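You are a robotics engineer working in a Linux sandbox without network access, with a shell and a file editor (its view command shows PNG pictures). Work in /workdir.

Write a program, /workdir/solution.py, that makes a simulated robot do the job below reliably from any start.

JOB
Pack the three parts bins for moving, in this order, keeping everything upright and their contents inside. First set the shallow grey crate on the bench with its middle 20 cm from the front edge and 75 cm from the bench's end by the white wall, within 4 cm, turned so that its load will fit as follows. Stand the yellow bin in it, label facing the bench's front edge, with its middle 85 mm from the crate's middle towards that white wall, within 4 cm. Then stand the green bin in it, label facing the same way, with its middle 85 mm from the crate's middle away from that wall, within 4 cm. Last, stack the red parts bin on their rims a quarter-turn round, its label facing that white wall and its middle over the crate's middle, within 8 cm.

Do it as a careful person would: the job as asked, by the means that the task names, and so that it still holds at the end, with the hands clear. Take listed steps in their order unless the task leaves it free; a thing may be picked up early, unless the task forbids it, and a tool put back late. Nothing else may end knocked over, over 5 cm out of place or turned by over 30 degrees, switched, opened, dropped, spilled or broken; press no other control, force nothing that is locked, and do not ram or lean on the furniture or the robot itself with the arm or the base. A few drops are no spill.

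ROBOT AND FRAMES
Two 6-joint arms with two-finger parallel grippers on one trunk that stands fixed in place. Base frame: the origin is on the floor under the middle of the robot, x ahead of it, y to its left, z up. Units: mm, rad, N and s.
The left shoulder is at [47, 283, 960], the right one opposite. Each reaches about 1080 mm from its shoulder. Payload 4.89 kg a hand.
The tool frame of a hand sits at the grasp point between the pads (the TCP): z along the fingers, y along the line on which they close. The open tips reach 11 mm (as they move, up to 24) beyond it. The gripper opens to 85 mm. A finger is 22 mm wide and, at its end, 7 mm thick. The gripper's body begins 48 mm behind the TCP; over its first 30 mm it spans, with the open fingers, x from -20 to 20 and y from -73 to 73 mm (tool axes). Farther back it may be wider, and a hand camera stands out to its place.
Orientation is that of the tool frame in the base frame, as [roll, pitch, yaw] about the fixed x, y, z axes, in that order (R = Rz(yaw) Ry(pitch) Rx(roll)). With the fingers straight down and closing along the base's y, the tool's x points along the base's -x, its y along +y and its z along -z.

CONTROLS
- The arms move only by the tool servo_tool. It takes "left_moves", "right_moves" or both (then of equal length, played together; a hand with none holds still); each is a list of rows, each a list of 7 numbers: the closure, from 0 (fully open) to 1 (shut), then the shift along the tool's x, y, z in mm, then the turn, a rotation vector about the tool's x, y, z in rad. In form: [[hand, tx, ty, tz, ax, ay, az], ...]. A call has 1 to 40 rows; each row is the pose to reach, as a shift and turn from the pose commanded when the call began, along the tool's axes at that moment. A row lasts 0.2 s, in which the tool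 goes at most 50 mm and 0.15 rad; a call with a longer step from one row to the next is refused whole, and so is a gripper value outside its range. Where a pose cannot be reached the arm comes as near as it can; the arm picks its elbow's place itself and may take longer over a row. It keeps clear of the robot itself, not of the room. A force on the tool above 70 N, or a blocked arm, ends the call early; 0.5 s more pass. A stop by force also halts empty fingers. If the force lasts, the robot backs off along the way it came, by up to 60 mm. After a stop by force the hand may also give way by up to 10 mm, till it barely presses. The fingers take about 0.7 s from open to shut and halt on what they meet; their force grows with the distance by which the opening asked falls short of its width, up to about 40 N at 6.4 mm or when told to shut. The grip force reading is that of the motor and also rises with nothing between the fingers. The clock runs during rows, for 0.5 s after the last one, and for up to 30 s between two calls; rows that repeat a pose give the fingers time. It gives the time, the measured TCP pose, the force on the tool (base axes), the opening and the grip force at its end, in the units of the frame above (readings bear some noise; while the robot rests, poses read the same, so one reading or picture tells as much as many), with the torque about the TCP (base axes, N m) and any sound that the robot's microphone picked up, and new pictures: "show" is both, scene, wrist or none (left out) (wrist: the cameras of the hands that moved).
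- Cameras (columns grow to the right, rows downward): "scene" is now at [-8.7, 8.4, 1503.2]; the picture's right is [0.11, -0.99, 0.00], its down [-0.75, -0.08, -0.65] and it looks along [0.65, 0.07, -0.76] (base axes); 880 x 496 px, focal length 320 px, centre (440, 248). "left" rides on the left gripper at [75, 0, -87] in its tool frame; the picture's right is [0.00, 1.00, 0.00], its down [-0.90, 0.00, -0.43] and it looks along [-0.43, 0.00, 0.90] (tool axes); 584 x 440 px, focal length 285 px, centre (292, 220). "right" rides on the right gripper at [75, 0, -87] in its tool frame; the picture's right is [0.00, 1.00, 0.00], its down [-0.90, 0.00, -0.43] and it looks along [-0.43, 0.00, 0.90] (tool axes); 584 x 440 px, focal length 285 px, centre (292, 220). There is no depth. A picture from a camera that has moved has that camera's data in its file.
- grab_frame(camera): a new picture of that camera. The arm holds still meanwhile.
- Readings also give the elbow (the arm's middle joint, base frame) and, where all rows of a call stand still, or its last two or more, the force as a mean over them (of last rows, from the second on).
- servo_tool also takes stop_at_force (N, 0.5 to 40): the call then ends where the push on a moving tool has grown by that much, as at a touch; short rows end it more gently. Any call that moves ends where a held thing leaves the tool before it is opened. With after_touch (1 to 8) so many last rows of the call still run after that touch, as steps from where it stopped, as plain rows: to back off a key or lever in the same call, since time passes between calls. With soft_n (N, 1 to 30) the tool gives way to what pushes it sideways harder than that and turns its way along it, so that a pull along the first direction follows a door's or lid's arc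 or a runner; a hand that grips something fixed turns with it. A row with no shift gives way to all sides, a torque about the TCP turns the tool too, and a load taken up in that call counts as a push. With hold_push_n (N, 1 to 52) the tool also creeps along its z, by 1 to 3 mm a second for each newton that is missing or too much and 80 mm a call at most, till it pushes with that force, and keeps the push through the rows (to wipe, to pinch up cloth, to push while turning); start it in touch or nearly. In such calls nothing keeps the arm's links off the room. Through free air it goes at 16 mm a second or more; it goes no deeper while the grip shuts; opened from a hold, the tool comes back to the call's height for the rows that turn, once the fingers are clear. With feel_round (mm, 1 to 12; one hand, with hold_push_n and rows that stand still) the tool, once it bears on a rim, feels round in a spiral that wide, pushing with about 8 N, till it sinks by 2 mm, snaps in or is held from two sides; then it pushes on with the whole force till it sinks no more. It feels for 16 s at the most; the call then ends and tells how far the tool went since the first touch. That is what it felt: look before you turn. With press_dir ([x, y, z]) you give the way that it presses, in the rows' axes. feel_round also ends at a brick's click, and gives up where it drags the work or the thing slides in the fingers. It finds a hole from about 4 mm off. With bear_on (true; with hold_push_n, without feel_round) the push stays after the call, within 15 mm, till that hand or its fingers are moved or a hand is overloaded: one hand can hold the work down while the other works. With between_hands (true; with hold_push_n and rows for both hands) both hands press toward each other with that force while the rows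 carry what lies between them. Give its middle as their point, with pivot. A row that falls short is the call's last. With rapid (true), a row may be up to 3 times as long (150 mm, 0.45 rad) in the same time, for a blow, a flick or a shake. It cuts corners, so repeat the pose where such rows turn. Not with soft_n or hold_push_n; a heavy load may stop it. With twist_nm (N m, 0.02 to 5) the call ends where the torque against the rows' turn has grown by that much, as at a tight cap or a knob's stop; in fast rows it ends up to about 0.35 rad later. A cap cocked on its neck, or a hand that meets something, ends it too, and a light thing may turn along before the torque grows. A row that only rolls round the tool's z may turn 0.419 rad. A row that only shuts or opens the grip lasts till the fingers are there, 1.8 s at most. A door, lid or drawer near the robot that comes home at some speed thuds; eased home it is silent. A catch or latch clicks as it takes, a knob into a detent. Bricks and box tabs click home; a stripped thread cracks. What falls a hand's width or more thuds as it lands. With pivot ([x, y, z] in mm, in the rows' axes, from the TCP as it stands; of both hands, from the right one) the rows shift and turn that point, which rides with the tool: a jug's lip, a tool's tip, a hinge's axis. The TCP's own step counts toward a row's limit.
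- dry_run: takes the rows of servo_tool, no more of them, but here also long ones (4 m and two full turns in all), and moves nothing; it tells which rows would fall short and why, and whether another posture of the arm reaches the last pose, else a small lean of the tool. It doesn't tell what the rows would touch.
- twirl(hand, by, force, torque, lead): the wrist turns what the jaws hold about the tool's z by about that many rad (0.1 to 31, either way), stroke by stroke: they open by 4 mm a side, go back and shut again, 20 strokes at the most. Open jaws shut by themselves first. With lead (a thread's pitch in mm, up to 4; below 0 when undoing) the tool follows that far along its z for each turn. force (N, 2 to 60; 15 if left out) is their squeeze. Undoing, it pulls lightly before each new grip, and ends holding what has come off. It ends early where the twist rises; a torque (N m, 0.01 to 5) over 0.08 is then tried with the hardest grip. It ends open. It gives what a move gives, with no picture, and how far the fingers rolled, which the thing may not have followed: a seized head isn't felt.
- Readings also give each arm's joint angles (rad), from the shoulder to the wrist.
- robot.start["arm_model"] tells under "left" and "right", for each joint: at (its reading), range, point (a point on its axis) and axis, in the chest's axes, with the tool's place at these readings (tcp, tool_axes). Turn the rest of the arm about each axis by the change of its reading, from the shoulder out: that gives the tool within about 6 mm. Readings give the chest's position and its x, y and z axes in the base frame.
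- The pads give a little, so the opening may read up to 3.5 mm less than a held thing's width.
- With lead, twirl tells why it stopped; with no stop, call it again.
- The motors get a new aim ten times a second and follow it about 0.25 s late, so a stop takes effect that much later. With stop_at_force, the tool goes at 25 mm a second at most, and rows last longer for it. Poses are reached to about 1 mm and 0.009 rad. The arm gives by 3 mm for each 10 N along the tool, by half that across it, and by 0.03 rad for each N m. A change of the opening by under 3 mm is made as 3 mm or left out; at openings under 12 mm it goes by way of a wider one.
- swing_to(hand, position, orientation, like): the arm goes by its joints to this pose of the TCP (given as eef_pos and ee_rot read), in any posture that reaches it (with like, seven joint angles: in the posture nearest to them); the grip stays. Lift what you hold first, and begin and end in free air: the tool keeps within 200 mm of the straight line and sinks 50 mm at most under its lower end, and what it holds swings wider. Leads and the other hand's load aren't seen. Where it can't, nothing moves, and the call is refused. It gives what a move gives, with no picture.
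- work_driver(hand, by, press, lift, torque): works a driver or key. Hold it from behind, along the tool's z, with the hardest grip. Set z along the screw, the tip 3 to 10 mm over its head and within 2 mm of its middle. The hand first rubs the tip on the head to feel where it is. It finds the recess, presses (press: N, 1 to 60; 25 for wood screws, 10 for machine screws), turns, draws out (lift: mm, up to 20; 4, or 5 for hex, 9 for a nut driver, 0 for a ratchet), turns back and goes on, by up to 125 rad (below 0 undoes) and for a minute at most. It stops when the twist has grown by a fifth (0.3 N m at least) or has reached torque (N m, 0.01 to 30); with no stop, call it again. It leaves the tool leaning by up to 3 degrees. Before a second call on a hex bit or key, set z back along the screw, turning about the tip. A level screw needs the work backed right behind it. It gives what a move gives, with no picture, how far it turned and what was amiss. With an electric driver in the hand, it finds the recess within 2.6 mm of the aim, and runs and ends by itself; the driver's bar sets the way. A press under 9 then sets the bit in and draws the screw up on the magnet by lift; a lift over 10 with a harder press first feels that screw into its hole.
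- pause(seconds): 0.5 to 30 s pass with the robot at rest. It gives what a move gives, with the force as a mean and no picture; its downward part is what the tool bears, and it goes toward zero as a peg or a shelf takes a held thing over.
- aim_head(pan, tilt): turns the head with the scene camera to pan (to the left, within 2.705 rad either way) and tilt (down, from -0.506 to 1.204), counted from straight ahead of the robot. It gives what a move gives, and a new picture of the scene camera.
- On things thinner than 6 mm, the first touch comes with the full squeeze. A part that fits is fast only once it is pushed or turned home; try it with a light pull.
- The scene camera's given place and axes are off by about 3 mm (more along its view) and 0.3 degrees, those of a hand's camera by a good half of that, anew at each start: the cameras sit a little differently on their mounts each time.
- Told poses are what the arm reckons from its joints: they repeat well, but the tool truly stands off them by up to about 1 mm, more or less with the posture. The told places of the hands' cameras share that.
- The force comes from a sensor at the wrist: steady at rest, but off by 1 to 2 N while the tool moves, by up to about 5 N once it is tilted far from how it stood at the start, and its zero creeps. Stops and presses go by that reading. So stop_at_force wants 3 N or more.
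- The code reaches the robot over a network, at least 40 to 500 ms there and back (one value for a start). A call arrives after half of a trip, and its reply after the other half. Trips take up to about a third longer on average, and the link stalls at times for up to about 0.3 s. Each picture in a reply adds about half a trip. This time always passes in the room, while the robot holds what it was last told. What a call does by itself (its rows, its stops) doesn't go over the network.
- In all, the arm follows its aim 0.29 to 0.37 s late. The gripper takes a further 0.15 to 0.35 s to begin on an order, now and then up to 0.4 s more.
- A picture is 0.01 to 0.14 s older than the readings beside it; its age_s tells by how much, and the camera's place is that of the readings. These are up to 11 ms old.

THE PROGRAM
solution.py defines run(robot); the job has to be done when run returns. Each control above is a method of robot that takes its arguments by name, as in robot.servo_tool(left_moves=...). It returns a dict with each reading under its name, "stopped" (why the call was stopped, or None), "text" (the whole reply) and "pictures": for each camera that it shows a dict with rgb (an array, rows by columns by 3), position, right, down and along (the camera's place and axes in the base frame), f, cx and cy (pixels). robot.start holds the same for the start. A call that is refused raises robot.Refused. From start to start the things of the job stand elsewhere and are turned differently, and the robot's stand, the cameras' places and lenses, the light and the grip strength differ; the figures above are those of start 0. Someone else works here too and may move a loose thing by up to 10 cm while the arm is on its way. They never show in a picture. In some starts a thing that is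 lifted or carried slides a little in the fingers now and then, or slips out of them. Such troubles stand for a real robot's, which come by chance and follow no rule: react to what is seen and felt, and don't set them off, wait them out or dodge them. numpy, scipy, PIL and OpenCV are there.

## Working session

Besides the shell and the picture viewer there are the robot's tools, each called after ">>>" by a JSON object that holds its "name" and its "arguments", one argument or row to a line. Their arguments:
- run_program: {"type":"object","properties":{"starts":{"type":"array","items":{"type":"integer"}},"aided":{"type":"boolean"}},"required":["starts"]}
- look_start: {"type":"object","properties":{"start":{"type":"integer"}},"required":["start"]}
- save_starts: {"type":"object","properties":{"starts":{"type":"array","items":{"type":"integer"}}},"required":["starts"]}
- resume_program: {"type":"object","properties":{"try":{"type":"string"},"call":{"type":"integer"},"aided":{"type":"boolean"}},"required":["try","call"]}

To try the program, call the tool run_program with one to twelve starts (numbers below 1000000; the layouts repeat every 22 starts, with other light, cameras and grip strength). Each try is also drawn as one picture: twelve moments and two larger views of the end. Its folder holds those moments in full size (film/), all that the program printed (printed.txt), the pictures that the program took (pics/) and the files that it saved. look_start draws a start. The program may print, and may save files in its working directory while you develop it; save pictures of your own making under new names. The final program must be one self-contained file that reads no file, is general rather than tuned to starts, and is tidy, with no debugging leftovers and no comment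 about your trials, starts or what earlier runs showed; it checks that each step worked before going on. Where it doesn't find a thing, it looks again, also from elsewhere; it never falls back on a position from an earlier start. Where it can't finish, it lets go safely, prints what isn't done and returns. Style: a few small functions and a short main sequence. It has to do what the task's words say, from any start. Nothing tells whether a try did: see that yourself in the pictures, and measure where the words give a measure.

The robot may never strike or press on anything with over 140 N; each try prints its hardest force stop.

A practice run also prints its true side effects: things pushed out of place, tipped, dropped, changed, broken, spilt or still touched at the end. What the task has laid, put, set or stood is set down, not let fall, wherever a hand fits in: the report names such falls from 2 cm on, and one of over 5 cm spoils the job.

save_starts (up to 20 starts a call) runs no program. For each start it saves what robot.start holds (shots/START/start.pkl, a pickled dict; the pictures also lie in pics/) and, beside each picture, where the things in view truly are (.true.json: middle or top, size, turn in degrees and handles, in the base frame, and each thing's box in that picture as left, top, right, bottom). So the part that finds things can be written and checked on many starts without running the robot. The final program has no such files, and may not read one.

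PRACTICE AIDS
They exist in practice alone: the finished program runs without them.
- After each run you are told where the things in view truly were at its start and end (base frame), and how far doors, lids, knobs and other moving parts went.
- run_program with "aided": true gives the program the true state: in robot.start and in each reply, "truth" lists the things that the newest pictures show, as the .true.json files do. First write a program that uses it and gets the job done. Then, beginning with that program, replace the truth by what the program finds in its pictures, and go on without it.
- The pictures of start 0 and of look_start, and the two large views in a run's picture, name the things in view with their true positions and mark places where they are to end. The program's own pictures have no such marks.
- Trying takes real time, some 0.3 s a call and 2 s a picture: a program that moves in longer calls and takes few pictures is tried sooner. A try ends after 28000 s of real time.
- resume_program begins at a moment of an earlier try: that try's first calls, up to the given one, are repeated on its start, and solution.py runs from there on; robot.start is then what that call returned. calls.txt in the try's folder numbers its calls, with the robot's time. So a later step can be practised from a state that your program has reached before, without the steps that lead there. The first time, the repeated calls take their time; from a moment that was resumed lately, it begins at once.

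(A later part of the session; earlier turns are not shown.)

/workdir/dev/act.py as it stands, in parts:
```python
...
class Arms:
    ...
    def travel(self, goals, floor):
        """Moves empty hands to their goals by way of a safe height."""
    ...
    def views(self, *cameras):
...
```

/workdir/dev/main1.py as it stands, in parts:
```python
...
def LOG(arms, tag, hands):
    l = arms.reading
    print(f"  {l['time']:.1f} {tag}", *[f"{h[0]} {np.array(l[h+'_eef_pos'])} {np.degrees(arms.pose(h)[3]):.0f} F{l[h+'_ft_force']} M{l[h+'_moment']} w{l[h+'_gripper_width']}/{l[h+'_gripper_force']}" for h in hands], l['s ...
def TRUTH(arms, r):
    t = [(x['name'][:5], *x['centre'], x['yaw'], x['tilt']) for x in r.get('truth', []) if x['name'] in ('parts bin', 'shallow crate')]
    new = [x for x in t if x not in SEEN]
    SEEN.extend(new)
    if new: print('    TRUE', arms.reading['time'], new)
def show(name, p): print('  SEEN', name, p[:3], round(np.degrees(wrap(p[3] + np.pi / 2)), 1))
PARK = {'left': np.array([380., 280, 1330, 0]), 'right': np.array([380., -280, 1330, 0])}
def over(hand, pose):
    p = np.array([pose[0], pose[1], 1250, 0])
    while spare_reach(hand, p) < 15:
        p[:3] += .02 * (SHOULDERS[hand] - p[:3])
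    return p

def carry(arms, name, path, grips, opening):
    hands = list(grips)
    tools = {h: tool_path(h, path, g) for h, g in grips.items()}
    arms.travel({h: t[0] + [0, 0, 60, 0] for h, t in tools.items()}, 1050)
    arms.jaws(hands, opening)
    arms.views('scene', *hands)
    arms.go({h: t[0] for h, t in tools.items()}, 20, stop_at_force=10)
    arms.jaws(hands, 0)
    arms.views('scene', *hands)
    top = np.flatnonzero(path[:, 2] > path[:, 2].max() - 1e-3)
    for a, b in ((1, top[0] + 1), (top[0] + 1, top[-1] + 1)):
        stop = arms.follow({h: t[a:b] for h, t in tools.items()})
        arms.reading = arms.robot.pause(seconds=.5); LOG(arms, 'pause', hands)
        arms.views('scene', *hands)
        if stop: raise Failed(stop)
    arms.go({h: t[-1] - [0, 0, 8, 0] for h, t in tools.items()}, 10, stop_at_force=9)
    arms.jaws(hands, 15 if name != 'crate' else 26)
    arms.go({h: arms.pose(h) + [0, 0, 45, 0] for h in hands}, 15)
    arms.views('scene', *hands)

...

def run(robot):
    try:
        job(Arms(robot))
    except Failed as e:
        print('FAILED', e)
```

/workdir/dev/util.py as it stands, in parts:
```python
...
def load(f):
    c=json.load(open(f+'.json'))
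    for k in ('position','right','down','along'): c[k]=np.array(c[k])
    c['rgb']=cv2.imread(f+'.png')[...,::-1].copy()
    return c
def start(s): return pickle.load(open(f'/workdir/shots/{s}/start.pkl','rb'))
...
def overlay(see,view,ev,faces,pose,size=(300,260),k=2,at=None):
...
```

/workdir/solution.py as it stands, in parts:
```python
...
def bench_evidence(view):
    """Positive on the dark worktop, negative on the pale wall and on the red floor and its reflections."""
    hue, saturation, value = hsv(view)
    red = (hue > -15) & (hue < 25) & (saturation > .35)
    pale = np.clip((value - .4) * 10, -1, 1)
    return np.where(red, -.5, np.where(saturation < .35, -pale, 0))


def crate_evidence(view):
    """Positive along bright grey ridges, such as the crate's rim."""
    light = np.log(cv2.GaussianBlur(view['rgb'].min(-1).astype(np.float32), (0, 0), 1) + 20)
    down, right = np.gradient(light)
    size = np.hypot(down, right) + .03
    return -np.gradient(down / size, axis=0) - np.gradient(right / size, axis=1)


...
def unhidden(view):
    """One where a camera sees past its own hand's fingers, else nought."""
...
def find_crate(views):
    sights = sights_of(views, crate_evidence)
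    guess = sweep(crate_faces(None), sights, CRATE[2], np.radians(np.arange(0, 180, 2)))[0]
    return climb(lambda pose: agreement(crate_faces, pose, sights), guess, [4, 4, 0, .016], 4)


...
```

View /workdir/runs/004_start0/film.png

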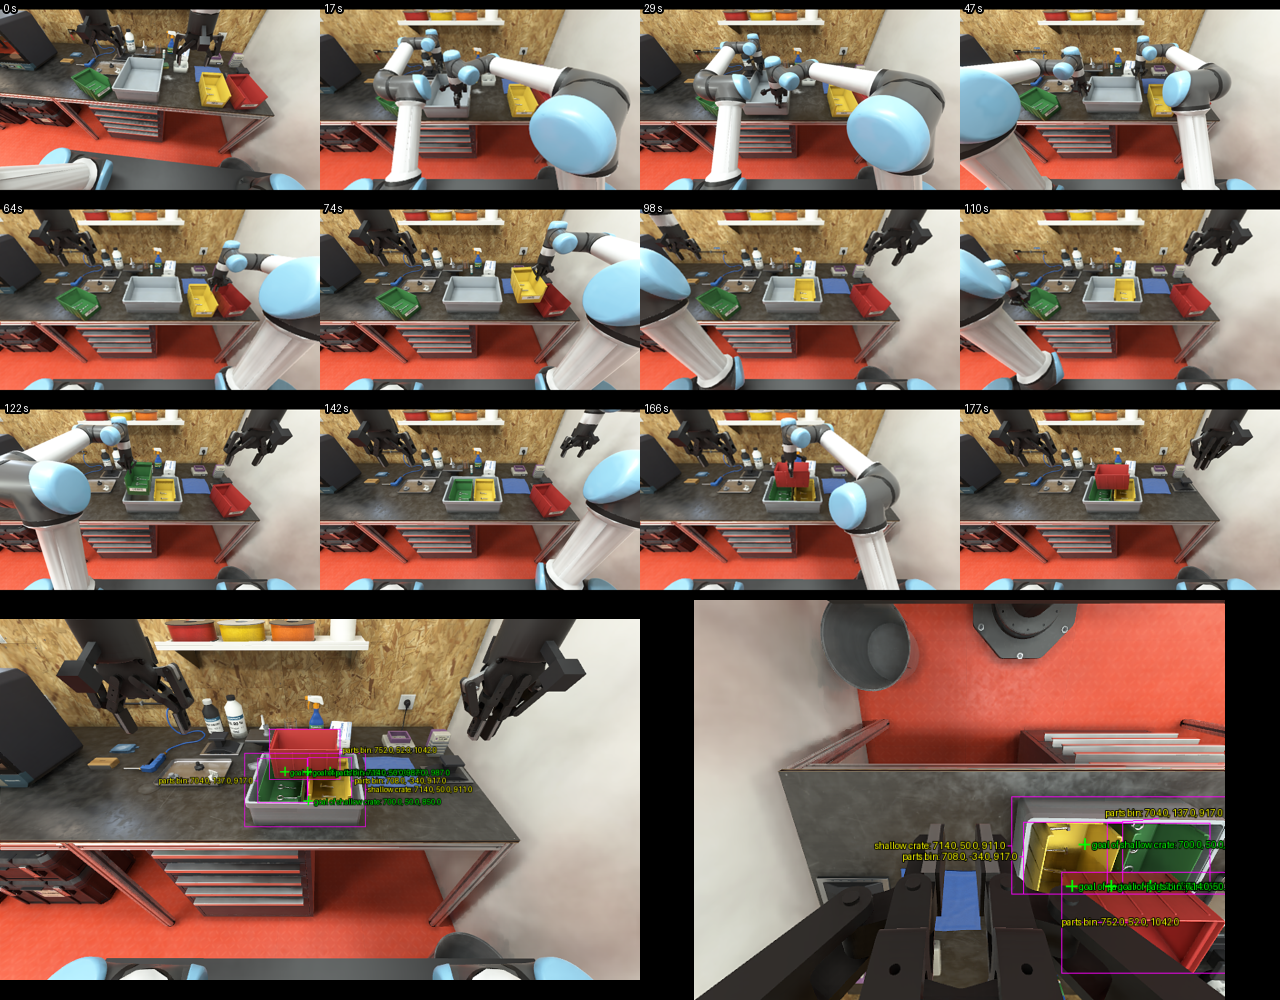

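View /workdir/view/a.png

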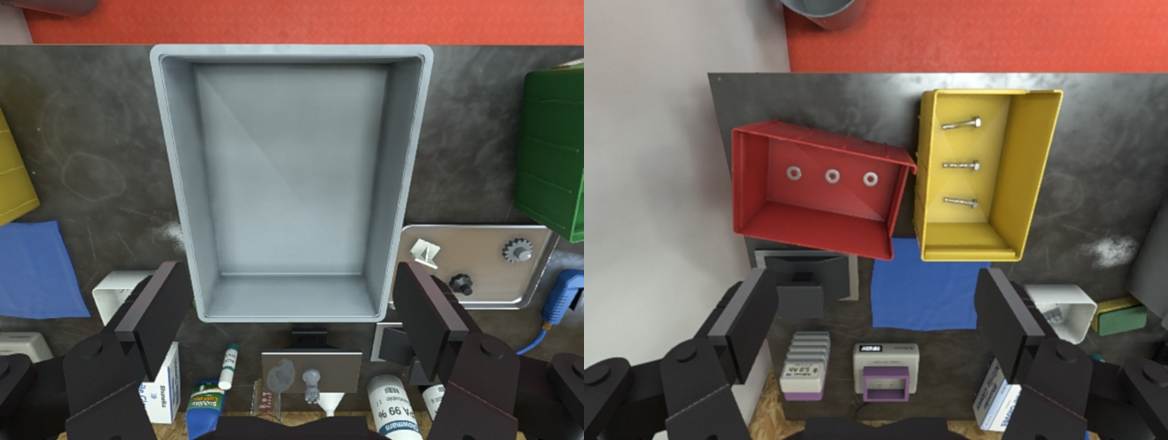

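```bash
cd /workdir/runs/004_start1/pics; ls *.png | tr '\n' ' '; cd /workdir/dev; python3 -c "
from util import *
import see,glob
from see import *
R='/workdir/runs/004_start1/pics/'
L=sorted(glob.glob(R+'*_left.png')); 
o=[]
v=dict(load(L[8][:-4]),opening=85); n=int(L[8][len(R):][:3]); w=dict(load(R+'%03d_scene'%(n+1)),opening=None); print(L[8])
for V in ([v],[w],[v,w]): print(find_crate(V))
p=find_crate([v,w])[1]
o=[overlay(see,x,crate_evidence(x)*3*unhidden(x),crate_faces,p,(584,440)) for x in (v,w)]
v=dict(load(R+'009_right'),opening=85)
o+=[overlay(see,v,bench_evidence(v)*unhidden(v),bench_faces,np.array([550,-750,850,0.]),(584,440))]
cv2.imwrite('../view/a.png',np.hstack(o)[...,::-1])
"
```

```text
000_left.png 000_right.png 000_scene.png 002_scene.png 003_scene.png 004_left.png 005_right.png 008_left.png 009_right.png 013_scene.png 014_left.png 015_right.png 019_scene.png 020_left.png 021_right.png 024_scene.png 025_left.png 026_right.png 031_scene.png 032_left.png 033_right.png 038_scene.png 039_left.png 040_right.png 044_left.png 045_scene.png 047_right.png 048_scene.png 053_scene.png 054_right.png 058_scene.png 059_right.png 062_scene.png 063_right.png 069_scene.png 070_right.png 075_scene.png 076_right.png 081_left.png 082_scene.png 087_scene.png 088_left.png 091_scene.png 092_left.png 095_scene.png 096_left.png 102_scene.png 103_left.png 108_scene.png 109_left.png 113_right.png 114_scene.png 117_scene.png 118_right.png 121_scene.png 122_right.png 125_scene.png 126_right.png 130_scene.png 131_right.png 135_scene.png 136_right.png 138_scene.png /workdir/runs/004_start1/pics/044_left.png
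(461.3394775390625, array([7.22500000e+02, 5.00000000e-01, 8.50000000e+02, 2.90658504e-03]))
(407.83270263671875, array([775.       , -46.       , 850.       ,   1.6326095]))
(659.0195922851562, array([774.       , -37.       , 850.       ,   1.6386095]))
```

View /workdir/view/a.png

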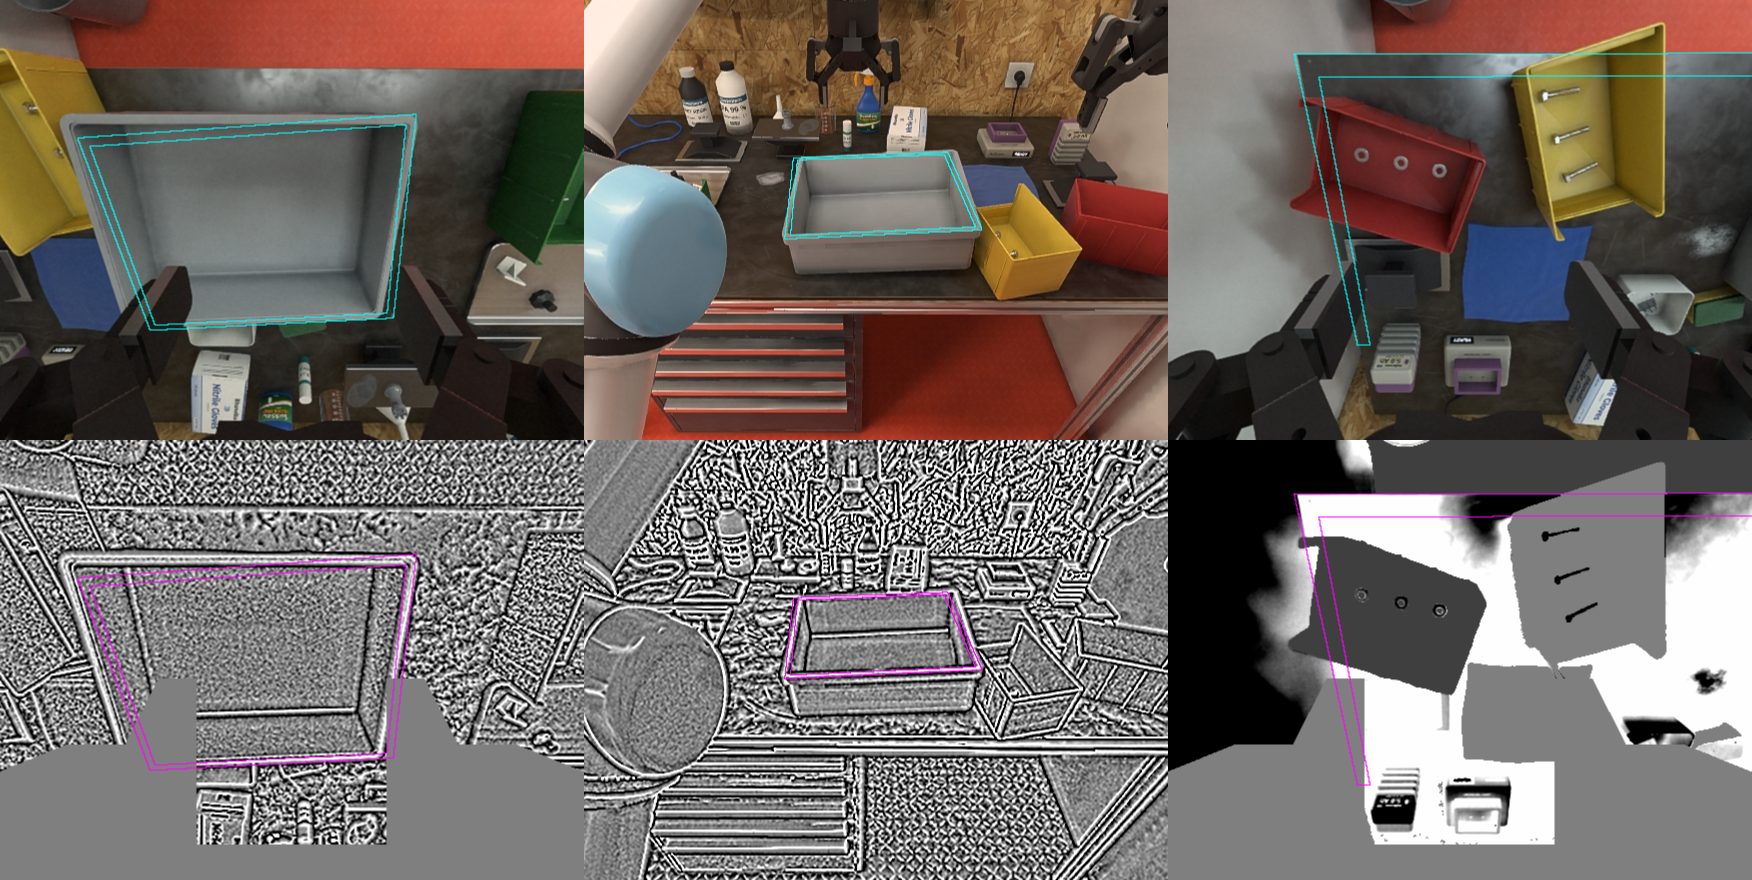

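```bash
cd /workdir/dev; python3 - <<'EOF'
m=open('main1.py').read()
m=m[:m.index('def carry')]+'''
def run(robot):
    import pickle
    arms = Arms(robot); rng = np.random.default_rng(int(robot.start['left_eef_pos'][0] * 10))
    arms.travel(PARK, 1100)
    r = robot.aim_head(pan=0, tilt=.75)
    T = r['truth']
    bins = [np.array([*x['centre'][:2], 850, np.radians(x['yaw'] - 90)]) for x in T if x['name'] == 'parts bin']
    c = [x for x in T if x['name'] == 'shallow crate'][0]
    t = dict(zip(('yellow', 'green', 'red'), bins), crate=np.array([*c['centre'][:2], 850, 0.]), bench=np.array([c['centre'][0] - 215, c['centre'][1] - 930, 850, 0.]))
    n = lambda: np.append(rng.normal(0, 8, 2), [0, 0])
    D = {'truth': t, 'park': [dict(r['pictures']['scene'], opening=None)] + arms.views('left', 'right')}
    arms.travel({'left': over('left', t['crate'] - [90, 0, 0, 0] + n()), 'right': over('right', t['bench'] + [110, 200, 0, 0] + n())}, 1100)
    D['look'] = arms.views('left', 'right')
    arms.travel({'left': over('left', t['green'] + n()), 'right': over('right', t['yellow'] + n())}, 1100)
    D['green'] = arms.views('left'); D['yellow'] = arms.views('right')
    arms.travel({'left': PARK['left'], 'right': over('right', t['red'] + n())}, 1100)
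    D['red'] = arms.views('right', 'scene')
    pickle.dump(D, open('data.pkl', 'wb'))
'''
m=m.replace("    print(f\"  {l['time']","    0 and print(f\"  {l['time']").replace("if new: print","if 0: print")
open('collect.py','w').write(m)
EOF
cat see.py act.py collect.py > ../solution.py
```

```text
(no output)
```

>>> {"name": "run_program", "arguments": {
  "starts": [44,45,46,47,48,49,50,51,52,53,54],
  "aided": true
}}

```text
start 44: the program ran to its end; ended at 16 s after 13 calls; force stops 0; side effects: none; picture: runs/005_start44/film.png
truly, at the start (base frame, mm): shallow crate middle [715.0, 230.0, 911.0], turned -90.0 degrees; finishing end top [800.0, 100.0, 850.0], turned -90.0 degrees; parts bin middle [640.0, -300.0, 912.0], turned -90.0 degrees; parts bin middle [604.0, 581.0, 912.0], turned -28.0 degrees; parts bin middle [643.0, -504.0, 912.0], turned -81.0 degrees
truly, at the end (base frame, mm): shallow crate middle [715.0, 230.0, 911.0], turned -90.0 degrees; finishing end top [800.0, 100.0, 850.0], turned -90.0 degrees; parts bin middle [640.0, -300.0, 912.0], turned -90.0 degrees; parts bin middle [604.0, 581.0, 912.0], turned -28.0 degrees; parts bin middle [643.0, -504.0, 912.0], turned -81.0 degrees; steel flat washer middle [643.0, -504.0, 855.0], turned -81.0 degrees; steel flat washer middle [707.0, -486.0, 855.0], turned -89.0 degrees; steel flat washer middle [579.0, -522.0, 855.0], turned -73.0 degrees; worn build platform middle [870.0, -580.0, 895.0], turned -90.0 degrees; bolt middle [640.0, -300.0, 863.0], turned -90.0 degrees; bolt middle [574.0, -308.0, 863.0], turned -82.0 degrees

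start 45: the program ran to its end; ended at 13 s after 13 calls; force stops 0; side effects: none; picture: runs/005_start45/film.png
truly, at the start (base frame, mm): shallow crate middle [765.0, 180.0, 911.0], turned -90.0 degrees; finishing end top [850.0, 50.0, 850.0], turned -90.0 degrees; parts bin middle [665.0, -330.0, 912.0], turned 107.0 degrees; parts bin middle [693.0, 439.0, 912.0], turned 91.0 degrees; parts bin middle [712.0, -609.0, 912.0], turned -19.0 degrees; bolt middle [604.0, -356.0, 863.0], turned 99.0 degrees
truly, at the end (base frame, mm): shallow crate middle [765.0, 180.0, 911.0], turned -90.0 degrees; finishing end top [850.0, 50.0, 850.0], turned -90.0 degrees; parts bin middle [665.0, -330.0, 912.0], turned 107.0 degrees; parts bin middle [693.0, 439.0, 912.0], turned 91.0 degrees; parts bin middle [712.0, -609.0, 912.0], turned -19.0 degrees; steel flat washer middle [712.0, -609.0, 855.0], turned -19.0 degrees; steel flat washer middle [698.0, -674.0, 855.0], turned -11.0 degrees; steel flat washer middle [726.0, -544.0, 855.0], turned -27.0 degrees; worn build platform middle [920.0, -630.0, 895.0], turned -90.0 degrees

start 46: the program ran to its end; ended at 15 s after 13 calls; force stops 0; side effects: none; picture: runs/005_start46/film.png
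truly, at the start (base frame, mm): shallow crate middle [765.0, 230.0, 911.0], turned -90.0 degrees; finishing end top [850.0, 100.0, 850.0], turned -90.0 degrees; parts bin middle [690.0, -300.0, 912.0], turned -90.0 degrees; parts bin middle [680.0, 679.0, 912.0], turned -76.0 degrees; parts bin middle [711.0, -519.0, 912.0], turned 168.0 degrees
truly, at the end (base frame, mm): shallow crate middle [765.0, 230.0, 911.0], turned -90.0 degrees; parts bin middle [690.0, -300.0, 912.0], turned -90.0 degrees; parts bin middle [680.0, 679.0, 912.0], turned -76.0 degrees; parts bin middle [711.0, -519.0, 912.0], turned 168.0 degrees; steel flat washer middle [711.0, -519.0, 855.0], turned 168.0 degrees; steel flat washer middle [716.0, -453.0, 855.0], turned 176.0 degrees; steel flat washer middle [706.0, -585.0, 855.0], turned 160.0 degrees; worn build platform middle [920.0, -580.0, 895.0], turned -90.0 degrees; bolt middle [690.0, -300.0, 863.0], turned -90.0 degrees

start 47: the program ran to its end; ended at 19 s after 13 calls; force stops 0; side effects: none; picture: runs/005_start47/film.png
truly, at the start (base frame, mm): shallow crate middle [715.0, 230.0, 911.0], turned -90.0 degrees; finishing end top [800.0, 100.0, 850.0], turned -90.0 degrees; parts bin middle [640.0, -300.0, 912.0], turned -90.0 degrees; parts bin middle [617.0, 604.0, 912.0], turned 60.0 degrees; parts bin middle [637.0, -476.0, 912.0], turned -83.0 degrees
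truly, at the end (base frame, mm): shallow crate middle [715.0, 230.0, 911.0], turned -90.0 degrees; finishing end top [800.0, 100.0, 850.0], turned -90.0 degrees; parts bin middle [640.0, -300.0, 912.0], turned -90.0 degrees; parts bin middle [617.0, 604.0, 912.0], turned 60.0 degrees; parts bin middle [637.0, -476.0, 912.0], turned -83.0 degrees; steel flat washer middle [637.0, -476.0, 855.0], turned -83.0 degrees; steel flat washer middle [572.0, -492.0, 855.0], turned -75.0 degrees; steel flat washer middle [701.0, -460.0, 855.0], turned -91.0 degrees; bolt middle [640.0, -300.0, 863.0], turned -90.0 degrees; bolt middle [574.0, -308.0, 863.0], turned -82.0 degrees; bolt middle [706.0, -292.0, 863.0], turned -98.0 degrees; worn build platform middle [870.0, -580.0, 895.0], turned -90.0 degrees

start 48: the program ran to its end; ended at 13 s after 13 calls; force stops 0; side effects: none; picture: runs/005_start48/film.png
truly, at the start (base frame, mm): shallow crate middle [715.0, 180.0, 911.0], turned -90.0 degrees; finishing end top [800.0, 50.0, 850.0], turned -90.0 degrees; parts bin middle [640.0, -350.0, 912.0], turned -90.0 degrees; parts bin middle [683.0, 472.0, 912.0], turned -3.0 degrees; parts bin middle [608.0, -607.0, 912.0], turned 80.0 degrees; bolt middle [574.0, -358.0, 863.0], turned -82.0 degrees
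truly, at the end (base frame, mm): shallow crate middle [715.0, 180.0, 911.0], turned -90.0 degrees; finishing end top [800.0, 50.0, 850.0], turned -90.0 degrees; parts bin middle [640.0, -350.0, 912.0], turned -90.0 degrees; parts bin middle [683.0, 472.0, 912.0], turned -3.0 degrees; parts bin middle [608.0, -607.0, 912.0], turned 80.0 degrees; steel flat washer middle [608.0, -607.0, 855.0], turned 80.0 degrees; steel flat washer middle [541.0, -604.0, 855.0], turned 72.0 degrees; steel flat washer middle [674.0, -611.0, 855.0], turned 88.0 degrees

start 49: the program ran to its end; ended at 13 s after 13 calls; force stops 0; side effects: none; picture: runs/005_start49/film.png
truly, at the start (base frame, mm): shallow crate middle [765.0, 230.0, 911.0], turned -90.0 degrees; finishing end top [850.0, 100.0, 850.0], turned -90.0 degrees; parts bin middle [671.0, -281.0, 912.0], turned -91.0 degrees; parts bin middle [671.0, 575.0, 912.0], turned -72.0 degrees; parts bin middle [663.0, -576.0, 912.0], turned 142.0 degrees
truly, at the end (base frame, mm): shallow crate middle [765.0, 230.0, 911.0], turned -90.0 degrees; finishing end top [850.0, 100.0, 850.0], turned -90.0 degrees; parts bin middle [671.0, -281.0, 912.0], turned -91.0 degrees; parts bin middle [671.0, 575.0, 912.0], turned -72.0 degrees; parts bin middle [663.0, -576.0, 912.0], turned 142.0 degrees; steel flat washer middle [663.0, -576.0, 855.0], turned 142.0 degrees; steel flat washer middle [697.0, -519.0, 855.0], turned 150.0 degrees; steel flat washer middle [629.0, -633.0, 855.0], turned 134.0 degrees

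start 50: the program ran to its end; ended at 20 s after 13 calls; force stops 0; side effects: none; picture: runs/005_start50/film.png
truly, at the start (base frame, mm): shallow crate middle [665.0, 230.0, 911.0], turned -90.0 degrees; finishing end top [750.0, 100.0, 850.0], turned -90.0 degrees; parts bin middle [590.0, -300.0, 912.0], turned -90.0 degrees; parts bin middle [625.0, 666.0, 912.0], turned -11.0 degrees; parts bin middle [548.0, -569.0, 912.0], turned 60.0 degrees
truly, at the end (base frame, mm): shallow crate middle [665.0, 230.0, 911.0], turned -90.0 degrees; parts bin middle [590.0, -300.0, 912.0], turned -90.0 degrees; parts bin middle [625.0, 666.0, 912.0], turned -11.0 degrees; parts bin middle [548.0, -569.0, 912.0], turned 60.0 degrees; steel flat washer middle [548.0, -569.0, 855.0], turned 60.0 degrees; steel flat washer middle [609.0, -595.0, 855.0], turned 68.0 degrees; steel flat washer middle [487.0, -544.0, 855.0], turned 52.0 degrees

start 51: the program ran to its end; ended at 14 s after 13 calls; force stops 0; side effects: none; picture: runs/005_start51/film.png
truly, at the start (base frame, mm): shallow crate middle [665.0, 230.0, 911.0], turned -90.0 degrees; finishing end top [750.0, 100.0, 850.0], turned -90.0 degrees; parts bin middle [590.0, -300.0, 912.0], turned -90.0 degrees; parts bin middle [566.0, 624.0, 912.0], turned -67.0 degrees; parts bin middle [540.0, -547.0, 912.0], turned 6.0 degrees; bolt middle [524.0, -308.0, 863.0], turned -82.0 degrees
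truly, at the end (base frame, mm): shallow crate middle [665.0, 230.0, 911.0], turned -90.0 degrees; finishing end top [750.0, 100.0, 850.0], turned -90.0 degrees; parts bin middle [590.0, -300.0, 912.0], turned -90.0 degrees; parts bin middle [566.0, 624.0, 912.0], turned -67.0 degrees; parts bin middle [540.0, -547.0, 912.0], turned 6.0 degrees; steel flat washer middle [540.0, -547.0, 855.0], turned 6.0 degrees; steel flat washer middle [554.0, -612.0, 855.0], turned 14.0 degrees; steel flat washer middle [525.0, -482.0, 855.0], turned -2.0 degrees

start 52: the program ran to its end; ended at 14 s after 13 calls; force stops 0; side effects: none; picture: runs/005_start52/film.png
truly, at the start (base frame, mm): shallow crate middle [665.0, 180.0, 911.0], turned -90.0 degrees; finishing end top [750.0, 50.0, 850.0], turned -90.0 degrees; parts bin middle [590.0, -350.0, 912.0], turned -90.0 degrees; parts bin middle [567.0, 579.0, 912.0], turned -123.0 degrees; parts bin middle [548.0, -575.0, 912.0], turned -42.0 degrees; bolt middle [524.0, -358.0, 863.0], turned -82.0 degrees; bolt middle [590.0, -350.0, 863.0], turned -90.0 degrees; bolt middle [656.0, -342.0, 863.0], turned -98.0 degrees
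truly, at the end (base frame, mm): shallow crate middle [665.0, 180.0, 911.0], turned -90.0 degrees; finishing end top [750.0, 50.0, 850.0], turned -90.0 degrees; parts bin middle [590.0, -350.0, 912.0], turned -90.0 degrees; parts bin middle [567.0, 579.0, 912.0], turned -123.0 degrees; parts bin middle [548.0, -575.0, 912.0], turned -42.0 degrees; steel flat washer middle [548.0, -575.0, 855.0], turned -42.0 degrees; steel flat washer middle [509.0, -629.0, 855.0], turned -34.0 degrees; steel flat washer middle [587.0, -521.0, 855.0], turned -50.0 degrees; bolt middle [524.0, -358.0, 863.0], turned -82.0 degrees

start 53: the program ran to its end; ended at 18 s after 13 calls; force stops 0; side effects: none; picture: runs/005_start53/film.png
truly, at the start (base frame, mm): shallow crate middle [765.0, 180.0, 911.0], turned -90.0 degrees; finishing end top [850.0, 50.0, 850.0], turned -90.0 degrees; parts bin middle [690.0, -350.0, 912.0], turned -90.0 degrees; parts bin middle [710.0, 498.0, 912.0], turned 169.0 degrees; parts bin middle [677.0, -562.0, 912.0], turned -94.0 degrees
truly, at the end (base frame, mm): shallow crate middle [765.0, 180.0, 911.0], turned -90.0 degrees; finishing end top [850.0, 50.0, 850.0], turned -90.0 degrees; parts bin middle [690.0, -350.0, 912.0], turned -90.0 degrees; parts bin middle [710.0, 498.0, 912.0], turned 169.0 degrees; parts bin middle [677.0, -562.0, 912.0], turned -94.0 degrees; steel flat washer middle [677.0, -562.0, 855.0], turned -94.0 degrees; steel flat washer middle [743.0, -559.0, 855.0], turned -102.0 degrees; steel flat washer middle [610.0, -566.0, 855.0], turned -86.0 degrees; bolt middle [624.0, -358.0, 863.0], turned -82.0 degrees; bolt middle [690.0, -350.0, 863.0], turned -90.0 degrees; worn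 build platform middle [920.0, -630.0, 895.0], turned -90.0 degrees

start 54: the program ran to its end; ended at 17 s after 13 calls; force stops 0; side effects: none; picture: runs/005_start54/film.png
truly, at the start (base frame, mm): shallow crate middle [715.0, 180.0, 911.0], turned -90.0 degrees; finishing end top [800.0, 50.0, 850.0], turned -90.0 degrees; parts bin middle [606.0, -350.0, 912.0], turned -126.0 degrees; parts bin middle [587.0, 488.0, 912.0], turned -87.0 degrees; parts bin middle [618.0, -576.0, 912.0], turned 88.0 degrees; bolt middle [548.0, -318.0, 863.0], turned -117.0 degrees; bolt middle [606.0, -350.0, 863.0], turned -125.0 degrees
truly, at the end (base frame, mm): shallow crate middle [715.0, 180.0, 911.0], turned -90.0 degrees; finishing end top [800.0, 50.0, 850.0], turned -90.0 degrees; parts bin middle [606.0, -350.0, 912.0], turned -126.0 degrees; parts bin middle [587.0, 488.0, 912.0], turned -87.0 degrees; parts bin middle [618.0, -576.0, 912.0], turned 88.0 degrees; steel flat washer middle [618.0, -576.0, 855.0], turned 88.0 degrees; steel flat washer middle [552.0, -582.0, 855.0], turned 80.0 degrees; steel flat washer middle [684.0, -570.0, 855.0], turned 96.0 degrees; bolt middle [664.0, -382.0, 863.0], turned -133.0 degrees; bolt middle [606.0, -350.0, 863.0], turned -125.0 degrees
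```

>>> {"name": "run_program", "arguments": {
  "starts": [55,56,57,58,59,60,61,62,63,64,65],
  "aided": true
}}

```text
start 55: the program ran to its end; ended at 18 s after 13 calls; force stops 0; side effects: none; picture: runs/006_start55/film.png
truly, at the start (base frame, mm): shallow crate middle [715.0, 230.0, 911.0], turned -90.0 degrees; finishing end top [800.0, 100.0, 850.0], turned -90.0 degrees; parts bin middle [640.0, -300.0, 912.0], turned -90.0 degrees; parts bin middle [632.0, 568.0, 912.0], turned -2.0 degrees; parts bin middle [610.0, -541.0, 912.0], turned -45.0 degrees
truly, at the end (base frame, mm): shallow crate middle [715.0, 230.0, 911.0], turned -90.0 degrees; finishing end top [800.0, 100.0, 850.0], turned -90.0 degrees; parts bin middle [640.0, -300.0, 912.0], turned -90.0 degrees; parts bin middle [632.0, 568.0, 912.0], turned -2.0 degrees; parts bin middle [610.0, -541.0, 912.0], turned -45.0 degrees; steel flat washer middle [610.0, -541.0, 855.0], turned -45.0 degrees; steel flat washer middle [651.0, -489.0, 855.0], turned -53.0 degrees; steel flat washer middle [569.0, -593.0, 855.0], turned -37.0 degrees; worn build platform middle [870.0, -580.0, 895.0], turned -90.0 degrees

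start 56: the program ran to its end; ended at 17 s after 13 calls; force stops 0; side effects: none; picture: runs/006_start56/film.png
truly, at the start (base frame, mm): shallow crate middle [765.0, 180.0, 911.0], turned -90.0 degrees; finishing end top [850.0, 50.0, 850.0], turned -90.0 degrees; parts bin middle [664.0, -341.0, 912.0], turned 72.0 degrees; parts bin middle [646.0, 580.0, 912.0], turned -106.0 degrees; parts bin middle [639.0, -603.0, 912.0], turned 14.0 degrees
truly, at the end (base frame, mm): shallow crate middle [765.0, 180.0, 911.0], turned -90.0 degrees; finishing end top [850.0, 50.0, 850.0], turned -90.0 degrees; parts bin middle [664.0, -341.0, 912.0], turned 72.0 degrees; parts bin middle [646.0, 580.0, 912.0], turned -106.0 degrees; parts bin middle [639.0, -603.0, 912.0], turned 14.0 degrees; steel flat washer middle [639.0, -603.0, 855.0], turned 14.0 degrees; steel flat washer middle [615.0, -541.0, 855.0], turned 6.0 degrees; steel flat washer middle [663.0, -665.0, 855.0], turned 22.0 degrees

start 57: the program ran to its end; ended at 15 s after 13 calls; force stops 0; side effects: none; picture: runs/006_start57/film.png
truly, at the start (base frame, mm): shallow crate middle [765.0, 230.0, 911.0], turned -90.0 degrees; finishing end top [850.0, 100.0, 850.0], turned -90.0 degrees; parts bin middle [662.0, -288.0, 912.0], turned -91.0 degrees; parts bin middle [651.0, 614.0, 912.0], turned 121.0 degrees; parts bin middle [672.0, -522.0, 912.0], turned -66.0 degrees
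truly, at the end (base frame, mm): shallow crate middle [765.0, 230.0, 911.0], turned -90.0 degrees; finishing end top [850.0, 100.0, 850.0], turned -90.0 degrees; parts bin middle [662.0, -288.0, 912.0], turned -91.0 degrees; parts bin middle [651.0, 614.0, 912.0], turned 121.0 degrees; parts bin middle [672.0, -522.0, 912.0], turned -66.0 degrees; steel flat washer middle [672.0, -522.0, 855.0], turned -66.0 degrees; steel flat washer middle [615.0, -557.0, 855.0], turned -58.0 degrees; steel flat washer middle [729.0, -487.0, 855.0], turned -74.0 degrees

start 58: the program ran to its end; ended at 16 s after 13 calls; force stops 0; side effects: none; picture: runs/006_start58/film.png
truly, at the start (base frame, mm): shallow crate middle [665.0, 230.0, 911.0], turned -90.0 degrees; parts bin middle [590.0, -300.0, 912.0], turned -90.0 degrees; parts bin middle [548.0, 668.0, 912.0], turned 120.0 degrees; parts bin middle [542.0, -483.0, 912.0], turned 93.0 degrees; bolt middle [524.0, -308.0, 863.0], turned -82.0 degrees; bolt middle [590.0, -300.0, 863.0], turned -90.0 degrees; bolt middle [656.0, -292.0, 863.0], turned -98.0 degrees
truly, at the end (base frame, mm): shallow crate middle [665.0, 230.0, 911.0], turned -90.0 degrees; parts bin middle [590.0, -300.0, 912.0], turned -90.0 degrees; parts bin middle [548.0, 668.0, 912.0], turned 120.0 degrees; parts bin middle [542.0, -483.0, 912.0], turned 93.0 degrees; steel flat washer middle [542.0, -483.0, 855.0], turned 93.0 degrees; steel flat washer middle [607.0, -471.0, 855.0], turned 101.0 degrees; steel flat washer middle [476.0, -495.0, 855.0], turned 85.0 degrees; bolt middle [524.0, -308.0, 863.0], turned -82.0 degrees; bolt middle [590.0, -300.0, 863.0], turned -90.0 degrees; bolt middle [656.0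, -292.0, 863.0], turned -98.0 degrees

start 59: the program ran to its end; ended at 14 s after 13 calls; force stops 0; side effects: none; picture: runs/006_start59/film.png
truly, at the start (base frame, mm): shallow crate middle [715.0, 230.0, 911.0], turned -90.0 degrees; finishing end top [800.0, 100.0, 850.0], turned -90.0 degrees; parts bin middle [640.0, -300.0, 912.0], turned -90.0 degrees; parts bin middle [616.0, 576.0, 912.0], turned -80.0 degrees; parts bin middle [602.0, -581.0, 912.0], turned -36.0 degrees
truly, at the end (base frame, mm): shallow crate middle [715.0, 230.0, 911.0], turned -90.0 degrees; finishing end top [800.0, 100.0, 850.0], turned -90.0 degrees; parts bin middle [640.0, -300.0, 912.0], turned -90.0 degrees; parts bin middle [616.0, 576.0, 912.0], turned -80.0 degrees; parts bin middle [602.0, -581.0, 912.0], turned -36.0 degrees; steel flat washer middle [602.0, -581.0, 855.0], turned -36.0 degrees; steel flat washer middle [569.0, -639.0, 855.0], turned -28.0 degrees; steel flat washer middle [634.0, -523.0, 855.0], turned -44.0 degrees

start 60: the program ran to its end; ended at 16 s after 13 calls; force stops 0; side effects: none; picture: runs/006_start60/film.png
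truly, at the start (base frame, mm): shallow crate middle [665.0, 280.0, 911.0], turned -90.0 degrees; finishing end top [750.0, 150.0, 850.0], turned -90.0 degrees; parts bin middle [559.0, -303.0, 912.0], turned 94.0 degrees; parts bin middle [563.0, 693.0, 912.0], turned 65.0 degrees; parts bin middle [618.0, -521.0, 912.0], turned -87.0 degrees; bolt middle [494.0, -316.0, 863.0], turned 86.0 degrees; bolt middle [559.0, -303.0, 863.0], turned 94.0 degrees; bolt middle [624.0, -290.0, 863.0], turned 102.0 degrees
truly, at the end (base frame, mm): shallow crate middle [665.0, 280.0, 911.0], turned -90.0 degrees; finishing end top [750.0, 150.0, 850.0], turned -90.0 degrees; parts bin middle [559.0, -303.0, 912.0], turned 94.0 degrees; parts bin middle [563.0, 693.0, 912.0], turned 65.0 degrees; parts bin middle [618.0, -521.0, 912.0], turned -87.0 degrees; steel flat washer middle [618.0, -521.0, 855.0], turned -87.0 degrees; steel flat washer middle [683.0, -510.0, 855.0], turned -95.0 degrees; steel flat washer middle [552.0, -532.0, 855.0], turned -79.0 degrees; worn build platform middle [820.0, -530.0, 895.0], turned -90.0 degrees; bolt middle [624.0, -290.0, 863.0], turned 102.0 degrees; bolt middle [559.0, -303.0, 863.0], turned 94.0 degrees

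start 61: the program ran to its end; ended at 12 s after 13 calls; force stops 0; side effects: none; picture: runs/006_start61/film.png
truly, at the start (base frame, mm): shallow crate middle [715.0, 230.0, 911.0], turned -90.0 degrees; finishing end top [800.0, 100.0, 850.0], turned -90.0 degrees; parts bin middle [640.0, -300.0, 912.0], turned -90.0 degrees; parts bin middle [618.0, 560.0, 912.0], turned -120.0 degrees; parts bin middle [595.0, -588.0, 912.0], turned 41.0 degrees
truly, at the end (base frame, mm): shallow crate middle [715.0, 230.0, 911.0], turned -90.0 degrees; finishing end top [800.0, 100.0, 850.0], turned -90.0 degrees; parts bin middle [640.0, -300.0, 912.0], turned -90.0 degrees; parts bin middle [618.0, 560.0, 912.0], turned -120.0 degrees; parts bin middle [595.0, -588.0, 912.0], turned 41.0 degrees; steel flat washer middle [595.0, -588.0, 855.0], turned 41.0 degrees; steel flat washer middle [546.0, -543.0, 855.0], turned 33.0 degrees; steel flat washer middle [644.0, -633.0, 855.0], turned 49.0 degrees

start 62: the program ran to its end; ended at 15 s after 13 calls; force stops 0; side effects: none; picture: runs/006_start62/film.png
truly, at the start (base frame, mm): shallow crate middle [715.0, 230.0, 911.0], turned -90.0 degrees; finishing end top [800.0, 100.0, 850.0], turned -90.0 degrees; parts bin middle [640.0, -300.0, 912.0], turned -90.0 degrees; parts bin middle [641.0, 538.0, 912.0], turned -86.0 degrees; parts bin middle [636.0, -573.0, 912.0], turned 175.0 degrees
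truly, at the end (base frame, mm): shallow crate middle [715.0, 230.0, 911.0], turned -90.0 degrees; finishing end top [800.0, 100.0, 850.0], turned -90.0 degrees; parts bin middle [640.0, -300.0, 912.0], turned -90.0 degrees; parts bin middle [641.0, 538.0, 912.0], turned -86.0 degrees; parts bin middle [636.0, -573.0, 912.0], turned 175.0 degrees; steel flat washer middle [636.0, -573.0, 855.0], turned 175.0 degrees; steel flat washer middle [633.0, -507.0, 855.0], turned -177.0 degrees; steel flat washer middle [639.0, -640.0, 855.0], turned 167.0 degrees; worn build platform middle [870.0, -580.0, 895.0], turned -90.0 degrees

start 63: the program ran to its end; ended at 15 s after 13 calls; force stops 0; side effects: none; picture: runs/006_start63/film.png
truly, at the start (base frame, mm): shallow crate middle [715.0, 230.0, 911.0], turned -90.0 degrees; finishing end top [800.0, 100.0, 850.0], turned -90.0 degrees; parts bin middle [640.0, -300.0, 912.0], turned -90.0 degrees; parts bin middle [617.0, 687.0, 912.0], turned 67.0 degrees; parts bin middle [632.0, -521.0, 912.0], turned 14.0 degrees
truly, at the end (base frame, mm): shallow crate middle [715.0, 230.0, 911.0], turned -90.0 degrees; parts bin middle [640.0, -300.0, 912.0], turned -90.0 degrees; parts bin middle [617.0, 687.0, 912.0], turned 67.0 degrees; parts bin middle [632.0, -521.0, 912.0], turned 14.0 degrees; steel flat washer middle [632.0, -521.0, 855.0], turned 14.0 degrees; steel flat washer middle [609.0, -459.0, 855.0], turned 6.0 degrees; steel flat washer middle [655.0, -583.0, 855.0], turned 22.0 degrees; bolt middle [574.0, -308.0, 863.0], turned -82.0 degrees; bolt middle [640.0, -300.0, 863.0], turned -90.0 degrees

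start 64: the program ran to its end; ended at 21 s after 13 calls; force stops 0; side effects: none; picture: runs/006_start64/film.png
truly, at the start (base frame, mm): shallow crate middle [765.0, 180.0, 911.0], turned -90.0 degrees; finishing end top [850.0, 50.0, 850.0], turned -90.0 degrees; parts bin middle [690.0, -350.0, 912.0], turned -90.0 degrees; parts bin middle [683.0, 625.0, 912.0], turned 18.0 degrees; parts bin middle [662.0, -611.0, 912.0], turned 116.0 degrees
truly, at the end (base frame, mm): shallow crate middle [765.0, 180.0, 911.0], turned -90.0 degrees; finishing end top [850.0, 50.0, 850.0], turned -90.0 degrees; parts bin middle [690.0, -350.0, 912.0], turned -90.0 degrees; parts bin middle [683.0, 625.0, 912.0], turned 18.0 degrees; parts bin middle [662.0, -611.0, 912.0], turned 116.0 degrees; steel flat washer middle [662.0, -611.0, 855.0], turned 116.0 degrees; steel flat washer middle [606.0, -647.0, 855.0], turned 108.0 degrees; steel flat washer middle [718.0, -575.0, 855.0], turned 124.0 degrees

start 65: the program ran to its end; ended at 14 s after 13 calls; force stops 0; side effects: none; picture: runs/006_start65/film.png
truly, at the start (base frame, mm): shallow crate middle [715.0, 230.0, 911.0], turned -90.0 degrees; parts bin middle [640.0, -300.0, 912.0], turned -90.0 degrees; parts bin middle [628.0, 643.0, 912.0], turned -92.0 degrees; parts bin middle [600.0, -573.0, 912.0], turned -64.0 degrees; eye bolt middle [562.0, 637.0, 858.0], turned -84.0 degrees
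truly, at the end (base frame, mm): shallow crate middle [715.0, 230.0, 911.0], turned -90.0 degrees; finishing end top [800.0, 100.0, 850.0], turned -90.0 degrees; parts bin middle [640.0, -300.0, 912.0], turned -90.0 degrees; parts bin middle [628.0, 643.0, 912.0], turned -92.0 degrees; parts bin middle [600.0, -573.0, 912.0], turned -64.0 degrees; steel flat washer middle [600.0, -573.0, 855.0], turned -64.0 degrees; steel flat washer middle [656.0, -537.0, 855.0], turned -72.0 degrees; steel flat washer middle [544.0, -609.0, 855.0], turned -56.0 degrees
```

```bash
cd /workdir/runs; ls */data.pkl | wc -l; du -sh .; df -h . | tail -1
```

```text
22
482M	.
/dev/vda        252G  2.0G   80G   3% /
```

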